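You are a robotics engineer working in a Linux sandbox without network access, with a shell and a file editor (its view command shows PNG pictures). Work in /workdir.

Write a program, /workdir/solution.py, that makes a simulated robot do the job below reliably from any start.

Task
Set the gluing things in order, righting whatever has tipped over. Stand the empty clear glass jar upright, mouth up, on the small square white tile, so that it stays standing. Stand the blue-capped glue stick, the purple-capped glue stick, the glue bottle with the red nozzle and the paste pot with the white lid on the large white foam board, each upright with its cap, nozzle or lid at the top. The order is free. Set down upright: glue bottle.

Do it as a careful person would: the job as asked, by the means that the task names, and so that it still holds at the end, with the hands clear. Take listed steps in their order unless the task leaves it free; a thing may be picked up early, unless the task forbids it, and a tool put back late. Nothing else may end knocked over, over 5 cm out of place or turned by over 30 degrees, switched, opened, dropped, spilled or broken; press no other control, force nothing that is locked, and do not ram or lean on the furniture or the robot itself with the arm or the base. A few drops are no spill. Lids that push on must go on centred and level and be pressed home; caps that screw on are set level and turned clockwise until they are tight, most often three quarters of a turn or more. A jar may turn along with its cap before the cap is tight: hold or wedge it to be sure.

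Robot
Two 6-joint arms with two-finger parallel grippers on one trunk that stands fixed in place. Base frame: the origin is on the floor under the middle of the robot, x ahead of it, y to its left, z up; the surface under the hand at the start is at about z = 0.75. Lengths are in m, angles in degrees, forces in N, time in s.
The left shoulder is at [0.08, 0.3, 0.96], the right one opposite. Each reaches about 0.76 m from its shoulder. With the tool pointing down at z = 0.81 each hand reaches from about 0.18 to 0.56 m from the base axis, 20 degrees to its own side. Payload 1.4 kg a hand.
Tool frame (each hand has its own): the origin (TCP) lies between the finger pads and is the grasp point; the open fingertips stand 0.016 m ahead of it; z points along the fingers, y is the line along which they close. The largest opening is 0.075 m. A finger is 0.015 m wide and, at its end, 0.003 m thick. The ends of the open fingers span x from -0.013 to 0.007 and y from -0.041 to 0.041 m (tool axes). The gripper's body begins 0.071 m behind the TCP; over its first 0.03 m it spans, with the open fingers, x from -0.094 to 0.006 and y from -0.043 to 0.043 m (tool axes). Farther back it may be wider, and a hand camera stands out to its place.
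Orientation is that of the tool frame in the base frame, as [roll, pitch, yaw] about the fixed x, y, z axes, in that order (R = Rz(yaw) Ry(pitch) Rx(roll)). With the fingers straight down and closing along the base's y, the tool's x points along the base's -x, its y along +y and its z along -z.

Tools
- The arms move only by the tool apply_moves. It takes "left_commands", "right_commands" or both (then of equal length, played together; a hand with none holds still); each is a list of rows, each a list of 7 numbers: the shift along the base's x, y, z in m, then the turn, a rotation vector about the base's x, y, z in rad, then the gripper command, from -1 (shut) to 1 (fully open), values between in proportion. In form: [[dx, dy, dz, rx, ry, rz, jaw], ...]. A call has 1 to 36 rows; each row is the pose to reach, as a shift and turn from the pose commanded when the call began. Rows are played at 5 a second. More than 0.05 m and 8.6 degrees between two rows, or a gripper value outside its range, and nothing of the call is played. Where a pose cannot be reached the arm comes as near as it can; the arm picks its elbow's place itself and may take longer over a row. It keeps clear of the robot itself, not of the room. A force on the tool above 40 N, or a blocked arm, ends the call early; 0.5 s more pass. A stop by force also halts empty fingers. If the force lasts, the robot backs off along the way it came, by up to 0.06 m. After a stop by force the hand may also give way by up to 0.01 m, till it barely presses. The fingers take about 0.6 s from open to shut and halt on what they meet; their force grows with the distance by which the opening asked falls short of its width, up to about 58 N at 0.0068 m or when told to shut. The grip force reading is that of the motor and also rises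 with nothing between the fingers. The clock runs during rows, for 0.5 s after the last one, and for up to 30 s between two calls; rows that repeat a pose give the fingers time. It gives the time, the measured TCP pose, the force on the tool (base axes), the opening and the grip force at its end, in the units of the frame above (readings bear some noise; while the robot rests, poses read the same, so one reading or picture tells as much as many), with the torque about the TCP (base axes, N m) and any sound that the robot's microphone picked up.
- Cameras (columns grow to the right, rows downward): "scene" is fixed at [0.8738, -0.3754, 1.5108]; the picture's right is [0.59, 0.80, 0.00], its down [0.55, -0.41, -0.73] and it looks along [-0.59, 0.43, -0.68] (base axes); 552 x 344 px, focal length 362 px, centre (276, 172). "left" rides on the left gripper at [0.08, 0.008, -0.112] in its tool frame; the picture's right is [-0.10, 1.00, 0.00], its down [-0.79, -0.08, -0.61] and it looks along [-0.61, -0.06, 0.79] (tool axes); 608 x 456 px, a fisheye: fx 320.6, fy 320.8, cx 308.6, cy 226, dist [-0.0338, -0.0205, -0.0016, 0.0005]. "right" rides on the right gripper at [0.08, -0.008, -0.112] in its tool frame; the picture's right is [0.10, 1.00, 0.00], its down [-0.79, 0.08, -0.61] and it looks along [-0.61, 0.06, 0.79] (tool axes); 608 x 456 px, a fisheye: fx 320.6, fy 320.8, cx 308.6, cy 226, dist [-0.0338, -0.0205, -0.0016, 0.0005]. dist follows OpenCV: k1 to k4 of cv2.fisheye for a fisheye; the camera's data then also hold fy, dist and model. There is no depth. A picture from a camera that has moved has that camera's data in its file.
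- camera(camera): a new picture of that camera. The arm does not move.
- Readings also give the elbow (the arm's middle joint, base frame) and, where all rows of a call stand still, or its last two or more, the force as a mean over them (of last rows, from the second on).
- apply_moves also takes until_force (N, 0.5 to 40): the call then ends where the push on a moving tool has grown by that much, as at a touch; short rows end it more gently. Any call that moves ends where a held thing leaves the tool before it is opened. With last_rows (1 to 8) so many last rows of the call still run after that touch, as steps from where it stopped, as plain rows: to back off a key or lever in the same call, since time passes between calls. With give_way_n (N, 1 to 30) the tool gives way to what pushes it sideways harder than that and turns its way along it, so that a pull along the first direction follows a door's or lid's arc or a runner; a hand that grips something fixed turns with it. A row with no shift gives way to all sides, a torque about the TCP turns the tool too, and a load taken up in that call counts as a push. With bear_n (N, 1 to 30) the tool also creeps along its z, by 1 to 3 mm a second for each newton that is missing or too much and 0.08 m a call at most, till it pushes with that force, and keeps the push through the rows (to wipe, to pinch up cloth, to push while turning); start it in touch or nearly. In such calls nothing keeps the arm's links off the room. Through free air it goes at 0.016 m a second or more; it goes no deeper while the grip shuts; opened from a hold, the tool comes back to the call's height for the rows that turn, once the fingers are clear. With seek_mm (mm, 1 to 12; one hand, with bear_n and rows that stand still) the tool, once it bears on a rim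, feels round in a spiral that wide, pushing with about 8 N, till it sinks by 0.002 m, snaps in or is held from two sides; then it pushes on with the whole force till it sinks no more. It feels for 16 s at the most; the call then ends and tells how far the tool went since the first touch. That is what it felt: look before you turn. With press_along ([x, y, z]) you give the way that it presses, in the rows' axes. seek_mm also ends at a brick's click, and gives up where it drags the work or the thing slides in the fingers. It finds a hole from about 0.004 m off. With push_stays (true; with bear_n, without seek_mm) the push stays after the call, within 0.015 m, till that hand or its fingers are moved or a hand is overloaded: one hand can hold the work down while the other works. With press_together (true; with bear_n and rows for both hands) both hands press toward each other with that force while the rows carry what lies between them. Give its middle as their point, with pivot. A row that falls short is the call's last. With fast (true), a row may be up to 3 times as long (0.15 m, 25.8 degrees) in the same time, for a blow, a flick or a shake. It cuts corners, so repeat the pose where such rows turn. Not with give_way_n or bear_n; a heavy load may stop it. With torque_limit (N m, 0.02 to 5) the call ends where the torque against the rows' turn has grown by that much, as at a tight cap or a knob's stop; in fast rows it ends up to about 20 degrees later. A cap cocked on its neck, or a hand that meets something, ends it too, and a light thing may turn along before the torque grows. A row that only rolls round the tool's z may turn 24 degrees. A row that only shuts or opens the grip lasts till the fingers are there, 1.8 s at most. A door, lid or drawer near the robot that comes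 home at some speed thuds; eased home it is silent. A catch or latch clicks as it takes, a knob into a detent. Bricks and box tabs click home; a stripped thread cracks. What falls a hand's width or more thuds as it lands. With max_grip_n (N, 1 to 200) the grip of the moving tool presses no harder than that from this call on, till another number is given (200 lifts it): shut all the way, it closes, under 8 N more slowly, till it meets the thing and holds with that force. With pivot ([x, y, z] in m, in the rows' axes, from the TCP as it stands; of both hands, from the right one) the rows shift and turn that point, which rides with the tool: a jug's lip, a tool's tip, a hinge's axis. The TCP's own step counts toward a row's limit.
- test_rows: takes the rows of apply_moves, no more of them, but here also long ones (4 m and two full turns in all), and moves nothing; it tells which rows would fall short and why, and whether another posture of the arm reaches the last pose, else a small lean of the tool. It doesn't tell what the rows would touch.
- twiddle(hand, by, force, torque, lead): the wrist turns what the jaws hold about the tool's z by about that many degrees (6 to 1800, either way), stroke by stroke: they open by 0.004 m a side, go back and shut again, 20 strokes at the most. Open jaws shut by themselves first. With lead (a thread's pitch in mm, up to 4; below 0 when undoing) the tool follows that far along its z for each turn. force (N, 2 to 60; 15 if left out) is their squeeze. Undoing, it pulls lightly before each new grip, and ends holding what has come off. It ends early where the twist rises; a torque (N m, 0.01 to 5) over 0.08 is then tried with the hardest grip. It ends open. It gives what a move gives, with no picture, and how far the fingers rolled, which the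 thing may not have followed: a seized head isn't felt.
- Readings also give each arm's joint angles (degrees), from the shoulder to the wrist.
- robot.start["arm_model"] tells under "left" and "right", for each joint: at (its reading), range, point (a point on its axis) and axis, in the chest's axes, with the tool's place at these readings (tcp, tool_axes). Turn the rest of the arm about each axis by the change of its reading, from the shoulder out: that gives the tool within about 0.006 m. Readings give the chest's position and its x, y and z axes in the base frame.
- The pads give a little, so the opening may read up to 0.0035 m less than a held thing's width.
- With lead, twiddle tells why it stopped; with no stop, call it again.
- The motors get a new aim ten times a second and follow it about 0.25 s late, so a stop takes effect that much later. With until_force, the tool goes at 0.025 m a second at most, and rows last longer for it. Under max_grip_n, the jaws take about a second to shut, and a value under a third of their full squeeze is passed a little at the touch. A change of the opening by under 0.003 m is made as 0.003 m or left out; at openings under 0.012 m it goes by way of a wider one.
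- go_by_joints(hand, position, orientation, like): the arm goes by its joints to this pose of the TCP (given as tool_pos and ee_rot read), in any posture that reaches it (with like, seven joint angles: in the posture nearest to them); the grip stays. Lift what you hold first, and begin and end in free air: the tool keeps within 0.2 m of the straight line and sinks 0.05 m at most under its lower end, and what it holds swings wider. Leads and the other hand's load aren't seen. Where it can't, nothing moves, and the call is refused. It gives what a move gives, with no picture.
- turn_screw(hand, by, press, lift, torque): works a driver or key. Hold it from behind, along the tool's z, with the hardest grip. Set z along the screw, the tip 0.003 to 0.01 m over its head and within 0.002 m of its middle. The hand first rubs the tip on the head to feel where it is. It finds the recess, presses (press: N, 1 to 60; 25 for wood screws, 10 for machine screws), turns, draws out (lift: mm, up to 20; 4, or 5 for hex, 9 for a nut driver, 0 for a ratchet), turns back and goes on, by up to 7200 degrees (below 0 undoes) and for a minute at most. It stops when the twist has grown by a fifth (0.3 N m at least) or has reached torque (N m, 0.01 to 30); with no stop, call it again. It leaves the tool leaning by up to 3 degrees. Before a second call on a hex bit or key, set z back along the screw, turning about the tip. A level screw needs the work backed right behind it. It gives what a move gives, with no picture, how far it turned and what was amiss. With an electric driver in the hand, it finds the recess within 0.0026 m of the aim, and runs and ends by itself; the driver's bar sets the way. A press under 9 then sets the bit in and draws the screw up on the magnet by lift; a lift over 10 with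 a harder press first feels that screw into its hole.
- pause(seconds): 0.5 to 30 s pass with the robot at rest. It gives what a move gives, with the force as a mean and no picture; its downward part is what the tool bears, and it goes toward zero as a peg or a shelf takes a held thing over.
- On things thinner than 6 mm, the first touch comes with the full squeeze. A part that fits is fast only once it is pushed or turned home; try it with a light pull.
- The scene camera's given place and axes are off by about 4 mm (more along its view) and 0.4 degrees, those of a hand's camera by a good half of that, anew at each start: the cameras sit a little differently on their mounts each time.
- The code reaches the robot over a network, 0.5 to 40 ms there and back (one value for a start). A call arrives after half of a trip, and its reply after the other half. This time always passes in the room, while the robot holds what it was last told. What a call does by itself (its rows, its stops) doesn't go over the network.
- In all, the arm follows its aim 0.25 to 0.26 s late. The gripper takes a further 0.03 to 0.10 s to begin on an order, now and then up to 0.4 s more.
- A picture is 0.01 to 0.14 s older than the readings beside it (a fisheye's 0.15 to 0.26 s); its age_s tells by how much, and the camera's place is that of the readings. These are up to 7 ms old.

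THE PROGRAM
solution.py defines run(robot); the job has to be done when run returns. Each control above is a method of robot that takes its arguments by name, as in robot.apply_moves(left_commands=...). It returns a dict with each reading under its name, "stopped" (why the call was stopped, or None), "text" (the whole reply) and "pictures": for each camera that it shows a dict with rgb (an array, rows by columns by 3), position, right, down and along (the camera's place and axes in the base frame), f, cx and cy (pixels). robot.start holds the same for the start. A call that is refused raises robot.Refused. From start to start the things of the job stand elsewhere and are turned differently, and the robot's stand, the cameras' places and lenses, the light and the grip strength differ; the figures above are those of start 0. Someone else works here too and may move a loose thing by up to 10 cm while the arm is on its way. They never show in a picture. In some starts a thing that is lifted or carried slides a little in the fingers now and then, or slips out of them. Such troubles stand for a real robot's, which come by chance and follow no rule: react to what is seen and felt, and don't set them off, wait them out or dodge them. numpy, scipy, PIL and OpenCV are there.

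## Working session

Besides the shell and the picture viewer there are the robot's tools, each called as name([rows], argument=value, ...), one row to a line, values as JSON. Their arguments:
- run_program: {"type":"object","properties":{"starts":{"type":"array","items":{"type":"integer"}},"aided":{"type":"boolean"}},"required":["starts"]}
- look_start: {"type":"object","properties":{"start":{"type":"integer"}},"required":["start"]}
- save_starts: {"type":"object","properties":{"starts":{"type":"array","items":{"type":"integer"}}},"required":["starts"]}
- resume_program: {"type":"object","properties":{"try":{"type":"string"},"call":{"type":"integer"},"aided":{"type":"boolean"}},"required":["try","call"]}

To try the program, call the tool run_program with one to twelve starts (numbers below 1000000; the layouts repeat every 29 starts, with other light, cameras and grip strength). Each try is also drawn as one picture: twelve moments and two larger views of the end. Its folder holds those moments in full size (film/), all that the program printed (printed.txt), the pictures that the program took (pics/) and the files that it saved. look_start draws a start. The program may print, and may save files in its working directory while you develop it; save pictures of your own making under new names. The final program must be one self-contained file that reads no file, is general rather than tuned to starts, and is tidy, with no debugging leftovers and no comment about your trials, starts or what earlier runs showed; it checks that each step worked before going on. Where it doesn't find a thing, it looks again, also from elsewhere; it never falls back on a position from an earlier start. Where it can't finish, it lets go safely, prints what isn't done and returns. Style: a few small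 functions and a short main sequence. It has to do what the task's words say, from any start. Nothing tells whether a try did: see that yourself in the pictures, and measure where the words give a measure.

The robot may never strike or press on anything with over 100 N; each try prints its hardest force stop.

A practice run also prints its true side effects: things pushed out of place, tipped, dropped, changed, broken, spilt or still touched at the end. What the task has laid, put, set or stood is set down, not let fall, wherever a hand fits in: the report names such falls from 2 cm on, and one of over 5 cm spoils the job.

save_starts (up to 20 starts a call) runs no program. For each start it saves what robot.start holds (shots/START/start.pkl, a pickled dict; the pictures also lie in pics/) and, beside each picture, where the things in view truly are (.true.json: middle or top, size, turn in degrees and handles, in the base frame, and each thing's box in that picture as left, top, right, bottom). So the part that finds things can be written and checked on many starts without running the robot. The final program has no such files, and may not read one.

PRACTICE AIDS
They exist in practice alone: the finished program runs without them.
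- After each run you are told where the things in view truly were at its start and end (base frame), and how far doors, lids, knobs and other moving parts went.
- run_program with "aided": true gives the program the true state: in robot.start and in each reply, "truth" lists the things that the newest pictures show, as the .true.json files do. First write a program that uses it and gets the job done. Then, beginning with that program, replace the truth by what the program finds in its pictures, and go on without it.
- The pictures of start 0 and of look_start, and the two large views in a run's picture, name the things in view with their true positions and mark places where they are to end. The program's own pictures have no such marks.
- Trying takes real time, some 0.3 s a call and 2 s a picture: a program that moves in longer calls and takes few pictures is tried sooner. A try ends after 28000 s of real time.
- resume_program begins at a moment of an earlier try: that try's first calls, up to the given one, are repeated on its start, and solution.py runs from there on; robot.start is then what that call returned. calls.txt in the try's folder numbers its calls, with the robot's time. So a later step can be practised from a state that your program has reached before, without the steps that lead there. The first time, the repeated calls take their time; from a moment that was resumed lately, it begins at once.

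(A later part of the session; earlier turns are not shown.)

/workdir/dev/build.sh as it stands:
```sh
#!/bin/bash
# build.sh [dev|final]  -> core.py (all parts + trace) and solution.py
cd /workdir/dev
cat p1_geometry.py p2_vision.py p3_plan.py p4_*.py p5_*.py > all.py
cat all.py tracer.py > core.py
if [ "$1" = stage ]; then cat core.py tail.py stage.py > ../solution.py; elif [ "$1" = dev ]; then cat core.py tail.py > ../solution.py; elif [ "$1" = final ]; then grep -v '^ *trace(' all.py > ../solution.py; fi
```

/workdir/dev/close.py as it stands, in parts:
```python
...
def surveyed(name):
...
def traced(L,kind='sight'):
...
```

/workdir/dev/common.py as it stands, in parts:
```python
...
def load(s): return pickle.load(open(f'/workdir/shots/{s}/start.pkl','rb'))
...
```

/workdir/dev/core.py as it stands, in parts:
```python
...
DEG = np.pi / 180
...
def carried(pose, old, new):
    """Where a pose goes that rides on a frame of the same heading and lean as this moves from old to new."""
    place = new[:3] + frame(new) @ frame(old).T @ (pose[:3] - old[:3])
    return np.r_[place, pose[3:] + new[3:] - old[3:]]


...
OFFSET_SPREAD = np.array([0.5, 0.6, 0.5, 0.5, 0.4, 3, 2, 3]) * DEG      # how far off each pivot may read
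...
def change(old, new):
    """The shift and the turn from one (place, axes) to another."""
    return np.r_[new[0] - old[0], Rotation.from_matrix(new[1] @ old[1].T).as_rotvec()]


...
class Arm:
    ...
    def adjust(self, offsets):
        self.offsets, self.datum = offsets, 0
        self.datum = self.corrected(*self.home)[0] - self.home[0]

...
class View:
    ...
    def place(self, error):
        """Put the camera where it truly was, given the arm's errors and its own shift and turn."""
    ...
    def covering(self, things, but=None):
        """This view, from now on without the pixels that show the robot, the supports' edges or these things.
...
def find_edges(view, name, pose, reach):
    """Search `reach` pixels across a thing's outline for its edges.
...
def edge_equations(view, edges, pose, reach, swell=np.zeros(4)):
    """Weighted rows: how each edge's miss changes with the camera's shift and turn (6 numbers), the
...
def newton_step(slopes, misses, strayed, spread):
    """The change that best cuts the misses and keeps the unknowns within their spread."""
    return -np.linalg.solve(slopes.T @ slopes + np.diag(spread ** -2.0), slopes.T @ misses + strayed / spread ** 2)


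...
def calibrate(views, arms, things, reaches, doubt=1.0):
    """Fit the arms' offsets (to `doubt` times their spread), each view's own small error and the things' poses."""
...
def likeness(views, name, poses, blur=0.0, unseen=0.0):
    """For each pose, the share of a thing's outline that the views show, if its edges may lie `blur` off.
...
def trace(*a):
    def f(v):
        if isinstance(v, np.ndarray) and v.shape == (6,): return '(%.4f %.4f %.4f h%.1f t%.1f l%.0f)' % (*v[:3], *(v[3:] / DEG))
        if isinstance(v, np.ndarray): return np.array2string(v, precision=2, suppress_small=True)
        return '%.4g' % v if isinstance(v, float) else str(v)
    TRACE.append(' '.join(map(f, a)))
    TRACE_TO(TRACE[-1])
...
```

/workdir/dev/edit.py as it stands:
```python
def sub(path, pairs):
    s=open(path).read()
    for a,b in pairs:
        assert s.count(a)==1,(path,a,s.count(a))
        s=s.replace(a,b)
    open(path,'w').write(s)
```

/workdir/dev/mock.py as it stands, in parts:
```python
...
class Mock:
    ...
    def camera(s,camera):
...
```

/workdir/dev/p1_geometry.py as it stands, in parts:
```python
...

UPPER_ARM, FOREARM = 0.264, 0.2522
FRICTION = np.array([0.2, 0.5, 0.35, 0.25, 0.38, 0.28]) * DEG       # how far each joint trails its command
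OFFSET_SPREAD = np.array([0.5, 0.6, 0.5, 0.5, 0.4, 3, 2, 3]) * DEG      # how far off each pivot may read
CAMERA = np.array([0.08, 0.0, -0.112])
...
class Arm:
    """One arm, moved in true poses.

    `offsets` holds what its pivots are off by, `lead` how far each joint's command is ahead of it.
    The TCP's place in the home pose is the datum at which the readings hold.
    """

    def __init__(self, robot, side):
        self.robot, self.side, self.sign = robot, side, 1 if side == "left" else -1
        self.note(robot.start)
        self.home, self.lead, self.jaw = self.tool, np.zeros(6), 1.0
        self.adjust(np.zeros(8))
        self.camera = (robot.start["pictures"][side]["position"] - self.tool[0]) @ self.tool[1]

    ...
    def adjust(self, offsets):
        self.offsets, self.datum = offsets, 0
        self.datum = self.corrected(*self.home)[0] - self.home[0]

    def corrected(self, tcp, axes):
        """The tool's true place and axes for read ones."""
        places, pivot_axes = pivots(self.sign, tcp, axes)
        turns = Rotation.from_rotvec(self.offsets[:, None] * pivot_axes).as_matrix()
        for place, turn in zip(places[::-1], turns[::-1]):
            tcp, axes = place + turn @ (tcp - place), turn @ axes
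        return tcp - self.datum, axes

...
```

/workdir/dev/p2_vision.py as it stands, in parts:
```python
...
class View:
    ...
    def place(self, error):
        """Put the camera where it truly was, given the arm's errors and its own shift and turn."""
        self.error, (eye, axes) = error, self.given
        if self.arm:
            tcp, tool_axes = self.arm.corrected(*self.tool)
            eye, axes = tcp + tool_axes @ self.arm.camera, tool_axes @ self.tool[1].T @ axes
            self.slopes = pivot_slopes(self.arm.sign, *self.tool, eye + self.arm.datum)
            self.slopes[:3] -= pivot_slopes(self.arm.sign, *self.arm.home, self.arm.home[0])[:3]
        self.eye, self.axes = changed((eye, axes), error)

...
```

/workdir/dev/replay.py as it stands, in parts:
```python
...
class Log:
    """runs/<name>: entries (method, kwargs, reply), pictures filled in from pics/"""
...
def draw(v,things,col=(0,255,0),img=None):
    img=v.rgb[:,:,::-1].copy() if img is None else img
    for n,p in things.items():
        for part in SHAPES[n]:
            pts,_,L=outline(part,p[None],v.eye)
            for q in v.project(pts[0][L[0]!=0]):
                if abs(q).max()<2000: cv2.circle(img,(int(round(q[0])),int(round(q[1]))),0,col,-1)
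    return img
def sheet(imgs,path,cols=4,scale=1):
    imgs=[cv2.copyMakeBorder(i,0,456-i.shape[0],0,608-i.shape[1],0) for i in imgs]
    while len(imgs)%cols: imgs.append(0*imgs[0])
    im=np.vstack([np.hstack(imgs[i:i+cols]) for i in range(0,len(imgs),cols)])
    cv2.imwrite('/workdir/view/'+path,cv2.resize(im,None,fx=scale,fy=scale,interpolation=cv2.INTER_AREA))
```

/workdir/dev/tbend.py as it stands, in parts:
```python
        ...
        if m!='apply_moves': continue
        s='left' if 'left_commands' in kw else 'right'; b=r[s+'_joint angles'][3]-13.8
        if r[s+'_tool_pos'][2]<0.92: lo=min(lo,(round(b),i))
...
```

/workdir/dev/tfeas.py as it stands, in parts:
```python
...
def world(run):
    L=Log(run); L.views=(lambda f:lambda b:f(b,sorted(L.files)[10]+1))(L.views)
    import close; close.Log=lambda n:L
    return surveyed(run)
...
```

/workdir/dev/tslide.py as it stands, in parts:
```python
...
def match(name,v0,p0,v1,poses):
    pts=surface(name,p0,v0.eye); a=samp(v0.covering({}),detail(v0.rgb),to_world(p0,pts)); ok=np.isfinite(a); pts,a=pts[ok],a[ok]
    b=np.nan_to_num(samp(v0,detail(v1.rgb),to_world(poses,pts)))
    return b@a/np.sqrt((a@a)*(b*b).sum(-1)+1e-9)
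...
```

```bash
cd /workdir/dev && cat replay.py; cat tracer.py; grep -n "trace(" p*.py | cut -c1-170
```

```text
import os; os.environ["OMP_NUM_THREADS"]=os.environ["OPENBLAS_NUM_THREADS"]="1"
import sys,time
from lay import *
from core import *
import core
from tplan import d
WANT=lambda i:True
class Log:
    """runs/<name>: entries (method, kwargs, reply), pictures filled in from pics/"""
    def __init__(s,name):
        s.dir='/workdir/runs/'+name; s.log=pickle.load(open(s.dir+'/log.pkl','rb')); s.start=s.log[0][2]; s.n=int(name.split('start')[1])
        s.files=dict(zip([i for i,e in enumerate(s.log) if e[0]=='camera'],sorted(glob.glob(s.dir+'/pics/*.png'),key=lambda f:int(os.path.basename(f).split('_')[0]))[3:]))
        s.truth0=poses(truth(s.n%29))
    def picture(s,i):
        cam=s.log[i][1]['camera']; p=dict(s.log[i][2]['pictures'][cam]); p['rgb']=cv2.imread(s.files[i])[:,:,::-1].copy(); return cam,p
    def views(s,b,upto=None):
        out=[]
        for i,(m,kw,r) in enumerate(s.log[:upto]):
            if 'left_tool_pos' in r:
                for a in b.arms: a.note(r)
            if m=='camera' and (len(out)<11 or WANT(i)):
                cam,p=s.picture(i); v=View(p,{'left':b.arms[0],'right':b.arms[1]}.get(cam),b.arms); v.rgb=p['rgb']; v.i=i; v.truth=r.get('truth'); out.append(v)
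        return out
def draw(v,things,col=(0,255,0),img=None):
    img=v.rgb[:,:,::-1].copy() if img is None else img
    for n,p in things.items():
        for part in SHAPES[n]:
            pts,_,L=outline(part,p[None],v.eye)
            for q in v.project(pts[0][L[0]!=0]):
                if abs(q).max()<2000: cv2.circle(img,(int(round(q[0])),int(round(q[1]))),0,col,-1)
    return img
def sheet(imgs,path,cols=4,scale=1):
    imgs=[cv2.copyMakeBorder(i,0,456-i.shape[0],0,608-i.shape[1],0) for i in imgs]
    while len(imgs)%cols: imgs.append(0*imgs[0])
    im=np.vstack([np.hstack(imgs[i:i+cols]) for i in range(0,len(imgs),cols)])
    cv2.imwrite('/workdir/view/'+path,cv2.resize(im,None,fx=scale,fy=scale,interpolation=cv2.INTER_AREA))


TRACE = []
def trace(*a):
    def f(v):
        if isinstance(v, np.ndarray) and v.shape == (6,): return '(%.4f %.4f %.4f h%.1f t%.1f l%.0f)' % (*v[:3], *(v[3:] / DEG))
        if isinstance(v, np.ndarray): return np.array2string(v, precision=2, suppress_small=True)
        return '%.4g' % v if isinstance(v, float) else str(v)
    TRACE.append(' '.join(map(f, a)))
    TRACE_TO(TRACE[-1])
TRACE_TO = print
p1_geometry.py:339:            trace("settle", miss * 1e3)
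p4_find.py:71:    trace("mouth", evidence)
p4_find.py:100:    trace("slide", name, drops[match.argmax()] * 1e3, match.max(), match[0] - favour, match[5:].max())
p4_find.py:148:    trace("search", name, near, scores.argmax(), found[scores.argmax()], scores)
p5_job.py:118:        trace("sight", name, guess, pose, score)
p5_job.py:151:        trace("grip", name, arm.opening)
p5_job.py:184:            trace("held", name, self.things[name], arm.opening * 1e3)
p5_job.py:205:                trace("lower", (arm.pose - above)[:3] * 1e3)
p5_job.py:225:        trace("plan", plan.name, plan.arm.side, plan.cost, hand_for(plan.source, plan.tilt, plan.grip), hand_for(plan.target, plan.tilt, plan.grip))
p5_job.py:276:                trace("TROUBLE", trouble)
```

```bash
cd /workdir/dev && cat > vsurv.py <<'E'
"""vsurv.py RUN : the survey's views with the fitted things, and the board's likeness in each"""
from tfeas import *
L,b,views=world(sys.argv[1]); w=b.world
for a in b.arms: print(a.side,'offsets',(a.offsets/DEG).round(1),'camera',(a.camera*1e3).round(1))
for v in views[:11]: print(v.i,v.arm and v.arm.side,'board %.2f'%likeness([v.covering(w.things,but='board')],'board',w.things['board'][None])[0],'err',(v.error[:3]*1e3).round(1),(v.error[3:]/DEG).round(2), d(np.r_[v.eye,0,0,0]))
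sheet([draw(v,w.things) for v in views[:11]],'c.png',4,0.75)
E
./build.sh; python vsurv.py 024_start50
```

```text
left offsets [ 0.1 -0.9 -0.4 -0.7  0.4 -3.8  0.1  2.8] camera [  79.6    9.9 -113.2]
right offsets [-0.1  0.   0.3 -0.1  0.1  2.6  0.6 -3.9] camera [  76.1   -4.9 -110.5]
6 None board 0.84 err [-2.3 -3.8  0.8] [-0.03  0.17 -0.02] (0.705 1.105 1.715 h0 t0 l0)
9 left board 0.96 err [ 0.4 -0.4  1. ] [-0.27 -0.26 -0.02] (0.188 0.168 1.084 h0 t0 l0)
13 left board 0.93 err [ 0.6  2.1 -0.3] [ 0.51 -0.15  0.1 ] (0.358 -0.034 1.117 h0 t0 l0)
18 left board 0.90 err [-1.7 -0.1 -1.4] [-0.28  0.44  0.08] (0.372 -0.060 1.118 h0 t0 l0)
22 left board 0.96 err [0.6 0.9 0.8] [ 0.12 -0.28 -0.13] (0.207 0.295 1.082 h0 t0 l0)
26 left board 0.27 err [-0.5  1.1  0.4] [ 0.28  0.11 -0.01] (0.452 0.203 1.115 h0 t0 l0)
31 right board 0.94 err [ 0.  -0.2  0.5] [ 0.12 -0.07 -0.03] (0.203 -0.233 1.088 h0 t0 l0)
35 right board 0.94 err [ 0.9 -1.1  0.3] [-0.28 -0.23 -0.03] (0.381 -0.032 1.109 h0 t0 l0)
40 right board 0.97 err [-0.5 -1.  -0.6] [-0.18  0.19  0.03] (0.450 -0.044 1.098 h0 t0 l0)
44 right board 0.92 err [-0.  -0.   0.5] [ 0.12 -0.09  0.15] (0.218 -0.305 1.087 h0 t0 l0)
48 right board 0.94 err [ 0.3 -1.  -0.3] [-0.27 -0.09  0.04] (0.474 -0.219 1.107 h0 t0 l0)
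```

View /workdir/view/c.png

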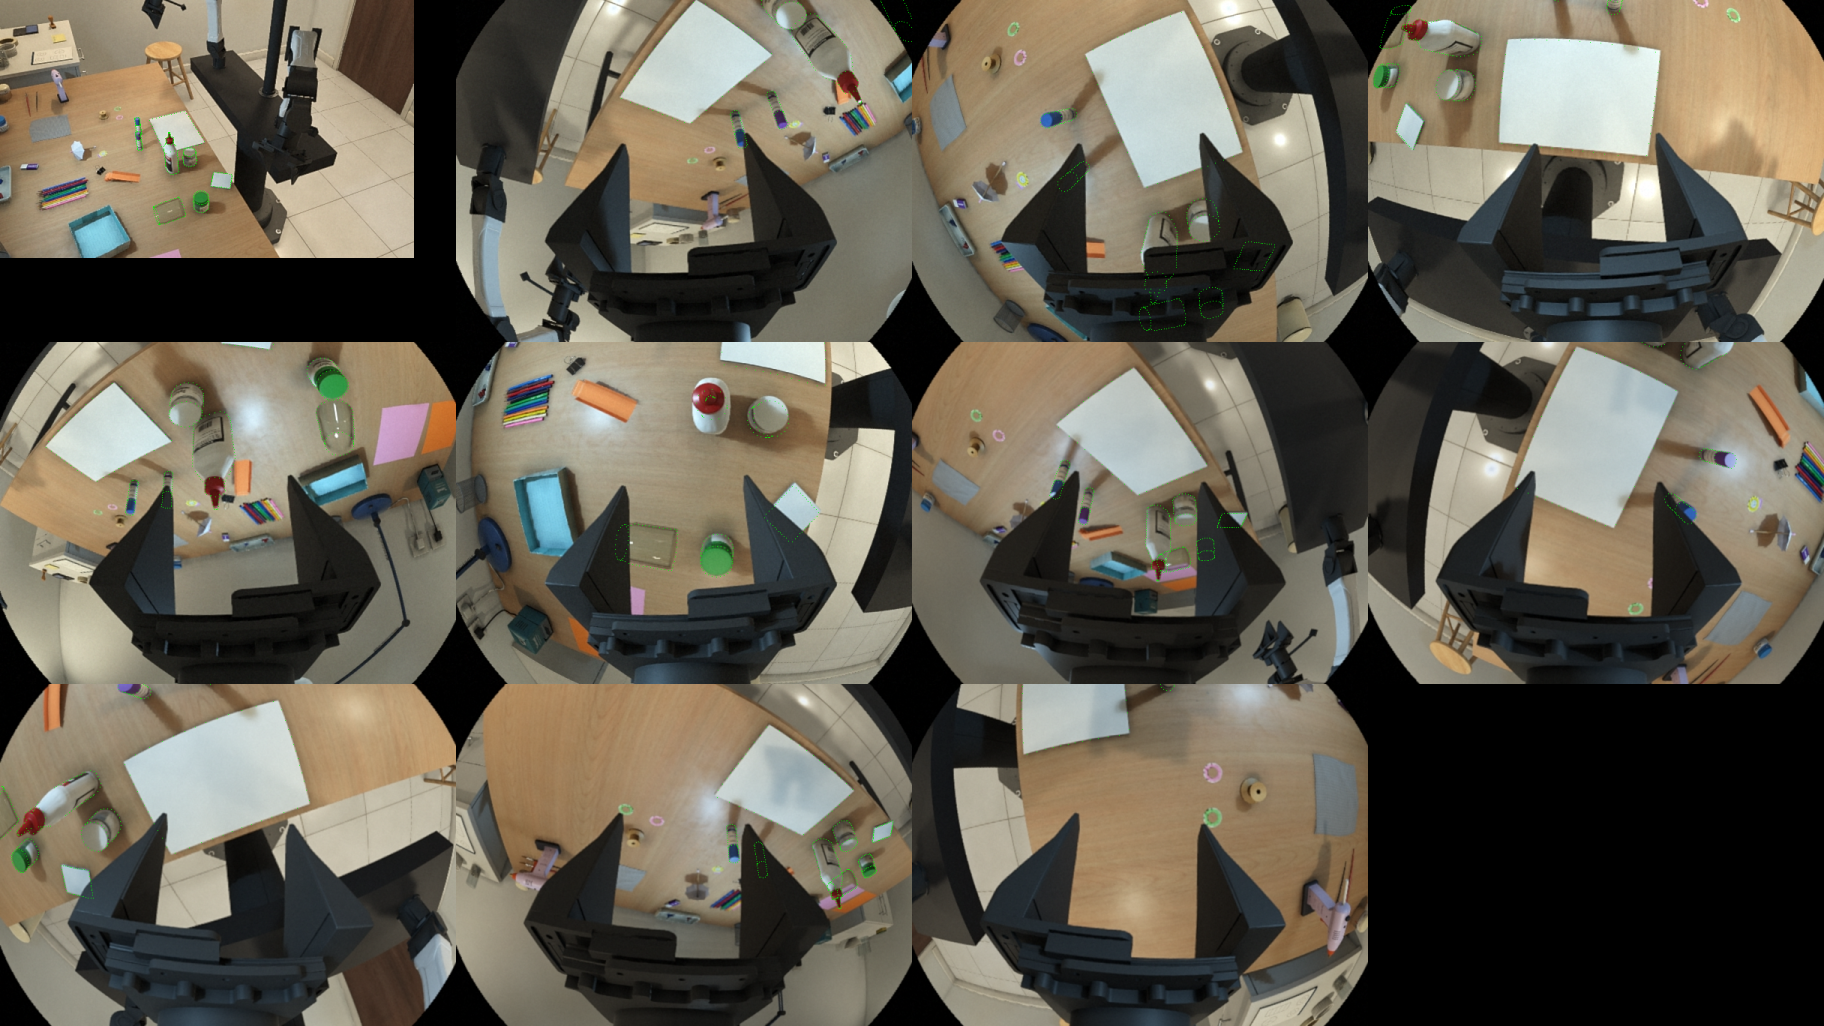

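```bash
cd /workdir/dev && cat > t9.py <<'E'
from tfeas import *
np.set_printoptions(precision=1,suppress=True,linewidth=200)
L,b,views=world(sys.argv[1]); w=b.world; V=views[:11]; P=L.truth0
def show(tag):
    print(tag,*[a.offsets/DEG for a in b.arms])
    print('   things',*[(w.things[n]-P[n])[:2]*1e3 for n in w.things if n!='jar'])
    print('   like',' '.join('%.2f'%likeness([v.covering(w.things,but=n) for v in V],n,w.things[n][None])[0] for n in w.things),'| view errs',np.array([np.linalg.norm(v.error[3:])/DEG for v in V]).round(2).tolist())
show('as run')
calibrate(V,b.arms,w.things,(25,12,6,3,2)); show('again 25')
calibrate(V,b.arms,w.things,(40,25,12,6,3,2)); show('again 40')
E
python t9.py 024_start50
```

```text
as run [ 0.1 -0.9 -0.4 -0.7  0.4 -3.8  0.1  2.8] [-0.1  0.   0.3 -0.1  0.1  2.6  0.6 -3.9]
   things [-0.  -3.1] [-1.8 -5.5] [-0.7 -3.3] [-1.3 -2. ] [ 0.1 -6.9] [-0.9 -5.5] [-2. -8.]
   like 0.94 0.65 0.77 0.72 0.87 0.77 0.69 0.71 | view errs [0.17, 0.37, 0.54, 0.53, 0.33, 0.3, 0.14, 0.36, 0.26, 0.21, 0.29]
again 25 [ 0.1 -0.4 -0.5 -0.6  0.4 -4.3  0.3  3.3] [ 0.2 -0.5  0.5 -0.4  0.1  3.4  0.5 -3.2]
   things [ 0.1 -7.2] [  0.3 -10. ] [-1.1 -8.2] [-0.5 -7.1] [  2.3 -10. ] [ 0.9 -9.5] [  1.7 -11.1]
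   like 0.95 0.69 0.77 0.72 0.93 0.95 0.72 0.71 | view errs [0.24, 0.31, 0.48, 0.51, 0.37, 0.5, 0.24, 0.53, 0.29, 0.15, 0.11]
again 40 [ 0.1 -0.4 -0.5 -0.7  0.4 -4.3  0.2  3.3] [ 0.2 -0.5  0.5 -0.4  0.1  3.3  0.5 -3.2]
   things [ 0.1 -7.2] [  0.3 -10. ] [-1.  -8.2] [-0.5 -7. ] [  2.2 -10. ] [ 0.8 -9.6] [  1.7 -11. ]
   like 0.95 0.69 0.76 0.71 0.93 0.93 0.72 0.70 | view errs [0.24, 0.32, 0.48, 0.51, 0.37, 0.49, 0.23, 0.53, 0.29, 0.16, 0.11]
```

```bash
cd /workdir/dev && cat > t10.py <<'E'
"""each survey view fitted on its own to the true things; then arm models fitted to these camera poses"""
from tfeas import *
from scipy.optimize import least_squares
np.set_printoptions(precision=1,suppress=True,linewidth=200)
L,b,views=world(sys.argv[1]); w=b.world; V=views[:11]; P=dict(L.truth0)
P['jar']=w.things['jar']; names=[n for n in w.things if n!='jar']
for n in names: P[n]=np.r_[P[n][:2],w.things[n][2:]]
spread=np.r_[[0.02]*3,[3*DEG]*3]; out=[]
for v in V[1:]:
    x=v.error.copy()
    for reach in (20,10,5,3,2):
        found=[(n,find_edges(v.covering(P,but=n),n,P[n],reach)) for n in names]
        for _ in range(4):
            rows=np.vstack([edge_equations(v,e,P[n],reach) for n,e in found]); x=x+newton_step(rows[:,:6],rows[:,-1],x,spread); v.place(x)
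    H=rows[:,:6].T@rows[:,:6]+np.diag(spread**-2.); out.append((v,v.eye.copy(),v.axes.copy(),H))
    print(v.i,v.arm.side,x[:3]*1e3,x[3:]/DEG,'sd',np.sqrt(np.diag(np.linalg.inv(H)))*[1e3,1e3,1e3,57,57,57],'q',np.array(L.log[v.i-1][2][v.arm.side+'_joint angles'])[[0,1,3,4,5,6]])
for a in b.arms:
  cam0=a.camera.copy()
  for tag,k in (('8 pivots',0),('+cam shift',1),('+cam turn',2),('+base shift',3)):
    def res(x):
        a.adjust(x[:8]); a.camera=cam0+x[8:11]*(k>0); r=[]
        for v,e,R,H in out:
            if v.arm is a:
                v.place(np.zeros(6)); C=np.linalg.inv(np.linalg.inv(H)*4+np.diag([1e-6]*3+[(0.15*DEG)**2]*3))
                r.append(np.linalg.cholesky(C).T@change((v.eye+x[14:17]*(k>2),v.axes@Rotation.from_rotvec(x[11:14]*(k>1)).as_matrix()),(e,R)))
        return np.r_[np.concatenate(r),x/np.r_[OFFSET_SPREAD,[0.003]*3,[0.4*DEG]*3,[0.008]*3]]
    s=least_squares(res,np.zeros(17),x_scale=0.01); print(a.side,tag,'chi2 %.0f'%(2*s.cost),s.x[:8]/DEG,s.x[8:11]*1e3,s.x[11:14]/DEG,s.x[14:]*1e3)
E
python t10.py 024_start50; python t10.py 024_start52 | tail -8
```

```text
9 left [0.3 4.3 6.8] [-0.2  0.1 -0.1] sd [1.5 1.3 1.3 0.2 0.2 0.1] q [ 44.7  -5.1 102.3  62.5  90.   -0.4]
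13 left [ 1.6 11.3 -0.3] [-0.2 -0.1 -0.2] sd [7.  2.6 1.  0.4 1.  0.2] q [ 28.3  29.9  72.3  72.8  70.7 104.3]
18 left [ 1.2  3.8 -2.2] [-0.2  1.4 -0.5] sd [2.4 1.2 0.6 0.2 0.4 0.1] q [  61.5   30.1   72.1   72.9  109.2 -104.4]
22 left [ 0.2 12.3  3.5] [-0.2 -0.3 -0.7] sd [1.3 0.8 1.1 0.1 0.2 0.1] q [  7.6 -10.9 108.   63.6  87.4  -7.1]
26 left [-8.1 13.9  5.3] [ 0.2 -1.3 -0.2] sd [1.5 1.2 1.  0.2 0.3 0.1] q [-7.4 25.2 80.  72.  70.2 98.3]
31 right [ 2.1 -1.   0.5] [0.6 0.3 0.1] sd [2.8 2.2 4.4 0.4 0.5 0.2] q [ 36.9 -11.1 107.9  63.6  87.5  -7.9]
35 right [ 3.8 -2.   1.5] [0.2 0.2 0.1] sd [4.8 2.5 0.6 0.4 0.7 0.2] q [22.  25.4 79.1 72.6 70.3 97.5]
40 right [ 4.4 -2.3 -1.9] [ 0.5  1.  -0.1] sd [0.9 0.7 0.5 0.1 0.2 0.1] q [  49.3   31.3   66.4   80.7  100.  -100.9]
44 right [2.1 0.6 3.5] [0.2 0.2 0.3] sd [2.  0.8 2.4 0.2 0.3 0.1] q [  7.8 -11.5 108.4  63.3  87.6  -7.2]
48 right [ 3.8  1.  -2.5] [-0.2  0.4  0.3] sd [8.2 8.8 5.3 1.4 1.2 0.5] q [-7.4 25.3 79.5 72.4 70.4 98.1]
left 8 pivots chi2 256 [-0.2 -0.8 -0.5 -1.1  1.3 -4.   0.3  3.1] [0. 0. 0.] [0. 0. 0.] [0. 0. 0.]
left +cam shift chi2 109 [ 0.4 -0.5  0.1 -2.   0.4 -2.7 -0.4  3.6] [-6.5  1.7 -6.7] [0. 0. 0.] [0. 0. 0.]
left +cam turn chi2 99 [ 0.4 -0.5  0.1 -1.8  0.4 -2.8 -0.4  3.1] [-3.8  2.8 -5.7] [-0.5 -0.3  0.5] [0. 0. 0.]
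left +base shift chi2 21 [ 0.4 -0.3  0.3 -0.1 -0.1 -4.6 -0.5  3.8] [-0.8  1.  -2.7] [-0.3 -0.   0. ] [-6.  14.2  1.2]
right 8 pivots chi2 19 [-0.1  0.4 -0.1 -0.2  0.1  2.5  1.  -4.3] [0. 0. 0.] [0. 0. 0.] [0. 0. 0.]
right +cam shift chi2 14 [-0.1  0.3 -0.2 -0.3  0.1  2.7  1.1 -4.4] [-1.2  0.8 -0.8] [0. 0. 0.] [0. 0. 0.]
right +cam turn chi2 9 [-0.1  0.2 -0.2 -0.2  0.1  2.7  1.  -4.2] [0.8 0.3 0.1] [-0.4  0.1 -0.1] [0. 0. 0.]
right +base shift chi2 8 [-0.1  0.3 -0.2 -0.1  0.   2.6  1.1 -4.3] [ 0.7  0.5 -0.5] [-0.3  0.1 -0.1] [ 0.5 -0.8 -0.7]
left 8 pivots chi2 54 [ 0.2 -0.6 -0.   1.  -0.5  2.   0.5  1.5] [0. 0. 0.] [0. 0. 0.] [0. 0. 0.]
left +cam shift chi2 51 [ 0.3 -0.6 -0.   1.1 -0.4  1.8  0.5  1.5] [ 1.   0.4 -0.4] [0. 0. 0.] [0. 0. 0.]
left +cam turn chi2 49 [ 0.3 -0.5  0.   1.1 -0.4  1.8  0.5  1.9] [ 2.2 -0.3 -0.1] [-0.2  0.2 -0.3] [0. 0. 0.]
left +base shift chi2 15 [ 0.5 -0.5 -0.2 -0.   0.   2.8  0.5  1.3] [ 1.3  0.7 -0.2] [-0.5  0.   0. ] [ 3.7 -8.2  3.4]
right 8 pivots chi2 27 [ 0.3 -0.6  0.9  0.1 -0.1  1.2 -3.9 -0.4] [0. 0. 0.] [0. 0. 0.] [0. 0. 0.]
right +cam shift chi2 17 [ 0.1 -0.8  0.7 -0.2  0.   1.5 -3.7 -0.6] [-1.6  0.3 -2.3] [0. 0. 0.] [0. 0. 0.]
right +cam turn chi2 15 [ 0.1 -0.8  0.7 -0.2  0.   1.5 -3.8 -0.5] [-1.1 -0.4 -2. ] [-0.1  0.1 -0. ] [0. 0. 0.]
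right +base shift chi2 14 [ 0.  -0.7  0.6 -0.1  0.   1.3 -3.6 -0.7] [-1.1 -0.2 -1.2] [-0.   0.1  0.1] [-0.4 -1.4  1.1]
```

```bash
cd /workdir/dev && python - <<'E'
import pickle,glob,numpy as np
np.set_printoptions(precision=3,suppress=True,linewidth=200)
seen={}
for f in sorted(glob.glob('../runs/0[12]*/log.pkl')):
    n=int(f.split('start')[1].split('/')[0])
    if n%29 in seen: continue
    seen[n%29]=1
    try: r=pickle.load(open(f,'rb'))[0][2]
    except Exception: continue
    l,rr=np.array(r['left_tool_pos']),np.array(r['right_tool_pos'])
    odd=abs(l-[0.398,0.3,0.885]).max()>0.008 or abs(rr-[0.398,-0.3,0.885]).max()>0.008
    if odd: print(n,n%29,l,np.array(r['left_ee_rot']),rr,np.array(r['right_ee_rot']), np.array(r['left_joint angles']))
print(sorted(seen))
E
```

```text
1 1 [0.32  0.552 0.884] [ 178.9    0.9 -180. ] [ 0.398 -0.302  0.884] [-180.     0.2 -179.9] [-39.5  28.4   0.   90.8  59.3  90.3 -39.5]
10 10 [0.29  0.57  0.888] [ 178.9    0.2 -179.8] [ 0.398 -0.298  0.884] [ 179.6    0.2 -179.5] [-44.3  26.6   0.   92.6  60.   90.6 -44.1]
14 14 [0.312 0.553 0.888] [ 179.4    0.4 -179.9] [ 0.399 -0.299  0.885] [-179.7    0.4 -179.4] [-40.5  27.8   0.   90.9  60.6  90.2 -40.4]
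17 17 [0.288 0.572 0.889] [ 179.     0.1 -179.8] [ 0.398 -0.3    0.884] [-179.6    0.2 -179.6] [-44.6  26.6   0.   92.5  60.1  90.7 -44.5]
21 21 [0.256 0.59  0.894] [ 179.5   -0.2 -179.7] [ 0.399 -0.302  0.884] [-179.6    0.3 -179.8] [-50.2  25.1   0.   93.4  61.2  90.5 -49.9]
22 22 [0.282 0.576 0.887] [ 179.1   -0.1 -179.8] [ 0.398 -0.301  0.885] [ 179.9    0.2 -180. ] [-45.9  26.6   0.   93.   59.8  90.7 -45.7]
23 23 [0.267 0.589 0.883] [-179.9   -0.3 -179.8] [ 0.398 -0.3    0.885] [-179.6    0.4 -179.6] [-49.   27.4   0.   92.6  60.3  90.2 -48.8]
[0, 1, 2, 3, 4, 5, 6, 7, 8, 9, 10, 11, 12, 13, 14, 15, 16, 17, 18, 19, 20, 21, 22, 23, 24, 25, 26, 27, 28]
```

```bash
cd /workdir/dev && sed -e 's/^    print(v.i,v.arm.side.*$//' -e "s/^for a in b.arms:/for a in b.arms[:1]:\n for home in (a.home,(np.array([0.398,0.3,0.885]),np.diag([-1.,1,-1]))):\n  a.home=home/" -e "s/(('8 pivots',0),('+cam shift',1),('+cam turn',2),('+base shift',3))/(('8 pivots',0),('+all',3))/" t10.py > t11.py; for r in 024_start50 024_start52 023_start51 021_start46 021_start43 024_start59; do echo $r; python t11.py $r; done
```

```text
024_start50
left 8 pivots chi2 256 [-0.2 -0.8 -0.5 -1.1  1.3 -4.   0.3  3.1] [0. 0. 0.] [0. 0. 0.] [0. 0. 0.]
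left +all chi2 21 [ 0.4 -0.3  0.3 -0.1 -0.1 -4.6 -0.5  3.8] [-0.8  1.  -2.7] [-0.3 -0.   0. ] [-6.  14.2  1.2]
left 8 pivots chi2 25 [ 0.6 -0.3  0.5  0.   0.2 -5.2 -0.6  4. ] [0. 0. 0.] [0. 0. 0.] [0. 0. 0.]
left +all chi2 16 [ 0.4 -0.3  0.4 -0.  -0.1 -4.7 -0.6  3.9] [ 0.   0.1 -0.8] [-0.3 -0.1  0. ] [ 1.9 -0.5 -2. ]
024_start52
left 8 pivots chi2 54 [ 0.2 -0.6 -0.   1.  -0.5  2.   0.5  1.5] [0. 0. 0.] [0. 0. 0.] [0. 0. 0.]
left +all chi2 15 [ 0.5 -0.5 -0.2 -0.   0.   2.8  0.5  1.3] [ 1.3  0.7 -0.2] [-0.5  0.   0. ] [ 3.7 -8.2  3.4]
left 8 pivots chi2 44 [ 0.2 -0.4 -0.6  0.4  0.1  2.3  0.9  0.9] [0. 0. 0.] [0. 0. 0.] [0. 0. 0.]
left +all chi2 13 [ 0.5 -0.4 -0.2 -0.1  0.   2.8  0.5  1.2] [ 0.2  0.2 -0.3] [-0.5  0.   0. ] [0.2 0.3 2.1]
023_start51
left 8 pivots chi2 26 [ 0.  -0.7 -0.5  0.3  0.1 -0.7  1.3 -0.3] [0. 0. 0.] [0. 0. 0.] [0. 0. 0.]
left +all chi2 10 [ 0.4 -0.5 -0.1  0.1 -0.  -0.7  1.   0. ] [-0.4  0.3 -0.7] [-0.1  0.  -0. ] [-3.1  1.7  2.7]
left 8 pivots chi2 13 [ 0.2 -0.4 -0.2  0.3 -0.2 -0.7  1.1 -0. ] [0. 0. 0.] [0. 0. 0.] [0. 0. 0.]
left +all chi2 9 [ 0.4 -0.5 -0.1  0.1 -0.  -0.7  1.   0. ] [-0.1  0.  -0.2] [-0.1  0.   0. ] [-0.6  0.2  0.9]
021_start46
left 8 pivots chi2 22 [-0.  -1.1 -0.6  0.5 -0.1 -0.   1.7 -0.7] [0. 0. 0.] [0. 0. 0.] [0. 0. 0.]
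left +all chi2 10 [ 0.1 -0.8 -0.3  0.2  0.  -0.2  1.5 -0.5] [-1.  -0.4 -1.1] [0.  0.2 0.2] [-2.3  0.1  0.3]
left 8 pivots chi2 20 [ 0.  -1.  -0.3  0.3 -0.2  0.2  1.7 -0.5] [0. 0. 0.] [0. 0. 0.] [0. 0. 0.]
left +all chi2 10 [ 0.1 -0.8 -0.3  0.2  0.  -0.1  1.5 -0.5] [-0.3  0.  -0.7] [0.  0.2 0.2] [-0.5  0.3  0.1]
021_start43
left 8 pivots chi2 50 [ 0.1 -0.6 -0.4  0.9 -0.7  2.5  1.9  0.6] [0. 0. 0.] [0. 0. 0.] [0. 0. 0.]
left +all chi2 11 [ 0.2 -0.7 -0.4  0.   0.   2.7  2.   0.5] [-0.5 -0.4 -0.3] [-0.2  0.1  0.1] [-0.8 -6.8  1.1]
left 8 pivots chi2 21 [-0.  -0.8 -0.6  0.2 -0.2  3.   2.2  0.3] [0. 0. 0.] [0. 0. 0.] [0. 0. 0.]
left +all chi2 10 [ 0.2 -0.7 -0.4  0.   0.   2.8  2.   0.4] [-0.1  0.1 -0.5] [-0.2  0.1  0.1] [-1.3  1.4  0.5]
024_start59
left 8 pivots chi2 179 [ 0.6  0.1  0.9  1.8 -1.2  4.9 -1.2  3.5] [0. 0. 0.] [0. 0. 0.] [0. 0. 0.]
left +all chi2 18 [ 0.5 -0.4  0.1  0.3  0.1  5.8 -1.   2.5] [-1.2 -0.8  0.2] [0.  0.1 0.1] [  6.3 -14.1   1.7]
left 8 pivots chi2 26 [ 0.2 -0.6 -0.   0.5 -0.   6.  -0.8  2.5] [0. 0. 0.] [0. 0. 0.] [0. 0. 0.]
left +all chi2 13 [ 0.5 -0.4  0.1  0.2  0.1  5.9 -1.   2.4] [-0.3  0.  -0.7] [0.  0.1 0.1] [-0.1  0.8  1.9]
```

```bash
cd /workdir/dev && PYTHONPATH=. python - <<'E'
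from edit import sub
sub('p1_geometry.py',[
("UPPER_ARM, FOREARM = 0.264, 0.2522\n","UPPER_ARM, FOREARM = 0.264, 0.2522\nREST = np.array([0.398, 0.3, 0.885])        # the left TCP in the arm's rest pose, pointing down\n"),
("    The TCP's place in the home pose is the datum at which the readings hold.","    The TCP's place in the rest pose is the datum at which the readings hold."),
("        self.home, self.lead, self.jaw = self.tool, np.zeros(6), 1.0\n","        self.rest, self.lead, self.jaw = (REST * [1, self.sign, 1], np.diag([-1.0, 1, -1])), np.zeros(6), 1.0\n"),
("self.corrected(*self.home)[0] - self.home[0]","self.corrected(*self.rest)[0] - self.rest[0]"),
])
sub('p2_vision.py',[("*self.arm.home, self.arm.home[0]","*self.arm.rest, self.arm.rest[0]")])
E
grep -n "home" p*.py | grep -v "^p[a-z]"; ./build.sh; rm -f /tmp/surv_*
sed -i '/again/d' t9.py; for r in 024_start50 024_start52 024_start59 021_start43; do python t9.py $r; done
```

```text
as run [ 0.4  0.   0.1  0.1 -0.  -5.1 -0.2  3.6] [-0.1  0.2  0.1 -0.1 -0.   2.5  1.  -4. ]
   things [-0.9  0.4] [-1.4 -0.2] [-1.3  0.4] [-1.6  0.7] [-0.9 -1.1] [-1.3 -0.9] [-1.3 -0.3]
   like 0.99 0.73 0.84 0.76 0.96 0.96 0.72 0.72 | view errs [0.23, 0.23, 0.38, 0.24, 0.22, 0.13, 0.12, 0.23, 0.14, 0.21, 0.13]
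as run [ 0.  -0.2 -0.5  0.1  0.1  2.6  0.9  1. ] [ 0.2 -0.4  0.8  0.1 -0.1  1.2 -3.9 -0.5]
   things [-0.4  0.1] [0.9 0.1] [-0.   0.6] [-1.   0.3] [-0.2 -0.5] [0.2 0.3] [ 0.2 -0.2]
   like 0.97 0.71 0.99 0.74 0.93 0.96 0.75 0.71 | view errs [0.11, 0.26, 0.22, 0.25, 0.27, 0.11, 0.08, 0.3, 0.16, 0.25, 0.15]
as run [ 0.3 -0.4  0.1  0.2  0.1  5.9 -0.8  2.7] [-0.4 -0.3 -0.4  0.1  0.   1.4  2.   2.6]
   things [-0.7  0.3] [-1.  -0.7] [-0.7  0.1] [-1.5  0.1] [-0.3 -1.1] [-0.6 -0.2] [-0.5 -1.5]
   like 0.98 0.74 1.02 0.84 0.96 1.03 0.80 0.66 | view errs [0.3, 0.17, 0.09, 0.16, 0.23, 0.17, 0.12, 0.27, 0.14, 0.29, 0.12]
as run [ 0.  -0.7 -0.3  0.  -0.   2.8  2.1  0.6] [-0.2 -0.5 -0.1  0.3  0.2  3.4  0.8  4. ]
   things [ 1.  -0.8] [-0.4 -1.1] [ 0.7 -0.6] [ 0.5 -0.8] [ 0.9 -1.6] [ 0.9 -0.9] [ 0.6 -1.8]
   like 0.98 0.64 0.89 0.74 0.94 0.95 0.76 0.71 | view errs [0.19, 0.14, 0.11, 0.15, 0.25, 0.2, 0.11, 0.16, 0.3, 0.23, 0.1]
```

```bash
cd /workdir/dev && cat > tturn.py <<'E'
"""tturn.py RUN : likeness of the held jar at its believed pose and turned about the grip"""
from close import *
import replay
np.set_printoptions(precision=2,suppress=True,linewidth=200)
run=sys.argv[1]; L=Log(run); H=[(i,n,P[0]) for i,n,P in traced(L,'held') if n=='jar']; want={i for i,_,_ in H}; replay.WANT=lambda i:i in want
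L,b,views=surveyed(run); T=np.arange(-60,61,15)*DEG
import re
sl={int(l.split()[0]):l.split()[3:5] for l in open(L.dir+'/trace.txt') if ' slide jar' in l}
for i,n,p in H:
    v=[v for v in views if v.i==i][0]; tcp,ax=v.arm.corrected(*v.tool); h,l,t=Rotation.from_matrix(ax).as_euler('ZXY'); hand=np.r_[tcp,h,t%(2*np.pi),l]
    poses=np.array([carried(p,hand,hand+[0,0,0,0,a,0]) for a in T])
    v.covering({}); s=likeness([v],n,poses,blur=0.002)
    tr=[t for t in (L.log[i][2].get('truth') or []) if t.get('name','').startswith('rinsing jar')]
    print(run[4:],i,'t%4.0f'%(p[4]/DEG),'slide',*sl[i],s,'<<' if s.argmax()!=4 else '')
E
for r in 024_start60 024_start58 023_start56 024_start52; do python tturn.py $r; done
```

```text
start60 278 t  90 slide 0 0.7022 [0.17 0.43 0.4  0.54 0.77 0.41 0.02 0.15 0.23] 
start60 283 t  89 slide 0 0.7566 [0.19 0.28 0.26 0.43 0.7  0.46 0.04 0.11 0.06] 
start60 288 t  90 slide 0 0.5148 [ 0.39 -0.11  0.5   0.73  0.59  0.54  0.15 -0.13  0.11] <<
start60 316 t  90 slide 0 0.2329 [ 0.84  0.29  0.11  0.37  0.33  0.27 -0.06 -0.08  0.16] <<
start60 320 t  64 slide 0 0.5231 [ 0.55  0.36  0.33 -0.03  0.09  0.52  0.11 -0.01  0.36] <<
start60 324 t  41 slide 0 0.4284 [0.26 0.74 0.28 0.07 0.02 0.11 0.1  0.05 0.18] <<
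start60 329 t  23 slide 0 0.482 [ 0.    0.6   0.42  0.24 -0.02  0.13  0.21 -0.19  0.11] <<
start60 334 t  -0 slide 0 0.4165 [-0.33  0.69  0.48  0.11 -0.09  0.2   0.32  0.12  0.21] <<
start60 392 t -90 slide 0 0.495 [ 0.35 -0.15  0.32 -0.31  0.58  0.51  0.28 -0.08 -0.04] 
start60 397 t -62 slide 0 0.6507 [ 0.23 -0.09  0.22 -0.03  0.92  0.01 -0.1   0.02 -0.06] 
start60 401 t -32 slide 0 0.5972 [ 0.16  0.16  0.24  0.15  0.92  0.26 -0.58  0.05  0.04] 
start60 406 t   0 slide 0 0.3122 [-0.13  0.31  0.38  0.06  0.77 -0.38 -0.62  0.14 -0.11] 
start58 221 t  90 slide 0 0.819 [ 0.44  0.19  0.06  0.39  0.8   0.39  0.02  0.06 -0.  ] 
start58 224 t  89 slide 0 0.9121 [0.3  0.28 0.03 0.44 0.79 0.59 0.   0.11 0.18] 
start58 230 t  90 slide 0 0.5014 [ 0.18  0.1  -0.02  0.64  0.69  0.52  0.33  0.33 -0.13] 
start58 295 t -89 slide 0 0.8706 [ 0.55  0.22  0.1   0.23  0.69  0.88  0.39  0.21 -0.02] <<
start58 300 t -56 slide 0 0.7732 [ 0.15  0.19  0.06  0.32  0.91 -0.06  0.03  0.01 -0.36] 
start58 306 t -24 slide 23 0.2134 [ 0.18 -0.23 -0.13  0.22  0.22 -0.44  0.25 -0.28  0.1 ] <<
start58 311 t -24 slide 0 0.7793 [ 0.03 -0.02  0.29 -0.09  0.6  -0.24  0.02 -0.23  0.11] 
start58 317 t -18 slide 0 0.8435 [ 0.    0.05 -0.09  0.15  0.31 -0.17  0.12 -0.04  0.12] 
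start58 321 t  -0 slide 0 0.2681 [ 0.08  0.03 -0.22 -0.37 -0.01 -0.05  0.14  0.09  0.29] <<
start56 237 t  90 slide 0 0.8173 [ 0.47  0.43  0.27  0.58  0.75  0.38  0.01  0.12 -0.07] 
start56 244 t  90 slide 0 0.7932 [ 0.31  0.35  0.4   0.64  0.74  0.53 -0.19  0.1   0.07] 
start56 249 t  90 slide 0 0.9423 [ 0.42  0.38  0.26  0.73  0.75  0.62  0.27  0.26 -0.02] 
start56 284 t -90 slide 0 0.551 [ 0.25 -0.09 -0.18  0.22  0.31  0.48 -0.   -0.27  0.21] <<
start56 359 t  90 slide 0 1.067 [0.06 0.52 0.69 0.94 0.86 0.34 0.41 0.41 0.37] <<
start56 363 t  47 slide 0 0.8864 [-0.34  0.3   0.73  0.87  0.5   0.37 -0.02  0.14  0.21] <<
start56 367 t  -0 slide 0 0.6124 [0.25 0.47 0.7  0.94 0.65 0.33 0.17 0.52 0.21] <<
start52 263 t  90 slide 0 0.7033 [ 0.24  0.31  0.34  0.27  0.29  0.22 -0.22  0.03 -0.27] <<
start52 267 t  90 slide 0 0.769 [-0.01  0.16  0.54  0.24  0.37  0.39  0.1   0.09  0.23] <<
start52 271 t  89 slide 0 0.9182 [0.15 0.47 0.62 0.3  0.44 0.44 0.26 0.16 0.17] <<
start52 302 t  90 slide 31 0.2456 [-0.28  0.22  0.49  0.34  0.23  0.18  0.21  0.04  0.25] <<
start52 305 t  90 slide 0 0.9444 [0.09 0.25 0.39 0.32 0.28 0.31 0.04 0.23 0.21] <<
start52 309 t  70 slide 0 0.9054 [-0.17 -0.06  0.58  0.55  0.35  0.2   0.04 -0.04  0.  ] <<
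start52 313 t  47 slide 0 0.9706 [-0.06 -0.13  0.38  0.18 -0.11  0.05 -0.1   0.03 -0.13] <<
start52 317 t  24 slide 0 0.5739 [-0.23 -0.32  0.12  0.1   0.08  0.28  0.1   0.    0.02] <<
start52 322 t  -0 slide 0 0.2978 [-0.02  0.11  0.24  0.31  0.26  0.23  0.16  0.1  -0.12] <<
```

```bash
cd /workdir/dev && python - <<'E'
import glob,re,numpy as np,collections
first=collections.defaultdict(list); later=collections.defaultdict(list); low=[]
for f in sorted(glob.glob('../runs/0[12]*/trace.txt')):
    run=f.split('/')[2]
    if int(run[:3])<16: continue
    k=0
    for l in open(f):
        if re.match(r'\d+ grip',l): k=0
        m=re.match(r'(\d+) slide ([a-z ]+) (\d+) (\S+) (\S+) (\S+)',l)
        if m:
            (later if k else first)[m[2]].append(float(m[4]))
            if k==0 and float(m[4])<0.5: low.append('%s:%s %s %smm %s'%(run,m[1],m[2],m[3],m[4]))
            k+=1
for n in first: print(n,len(first[n]),'first',np.percentile(first[n],[0,2,5,10,50]).round(2),len(later[n]),'later',np.percentile(later[n],[0,2,5,10,50]).round(2))
print('\n'.join(low))
E
```

```text
blue stick 55 first [0.53 0.86 0.93 0.95 1.02] 86 later [0.24 0.45 0.61 0.72 0.98]
purple stick 61 first [0.82 0.85 0.9  0.93 1.  ] 97 later [0.46 0.64 0.69 0.71 0.93]
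paste pot 60 first [0.2  0.23 0.44 0.72 0.95] 72 later [0.2  0.2  0.2  0.21 0.81]
bottle 49 first [0.78 0.87 0.98 1.01 1.08] 69 later [0.49 0.53 0.6  0.71 1.  ]
jar 102 first [0.23 0.3  0.52 0.62 0.83] 304 later [0.19 0.34 0.42 0.51 0.81]
018_start34:233 jar 0mm 0.3222
019_start19:476 paste pot 0mm 0.3771
019_start19:813 paste pot 0mm 0.2
019_start9:635 paste pot 0mm 0.2
022_start2:386 jar 0mm 0.3026
024_start50:328 paste pot 30mm 0.4393
024_start52:302 jar 31mm 0.2456
024_start60:316 jar 0mm 0.2329
024_start60:392 jar 0mm 0.495
```

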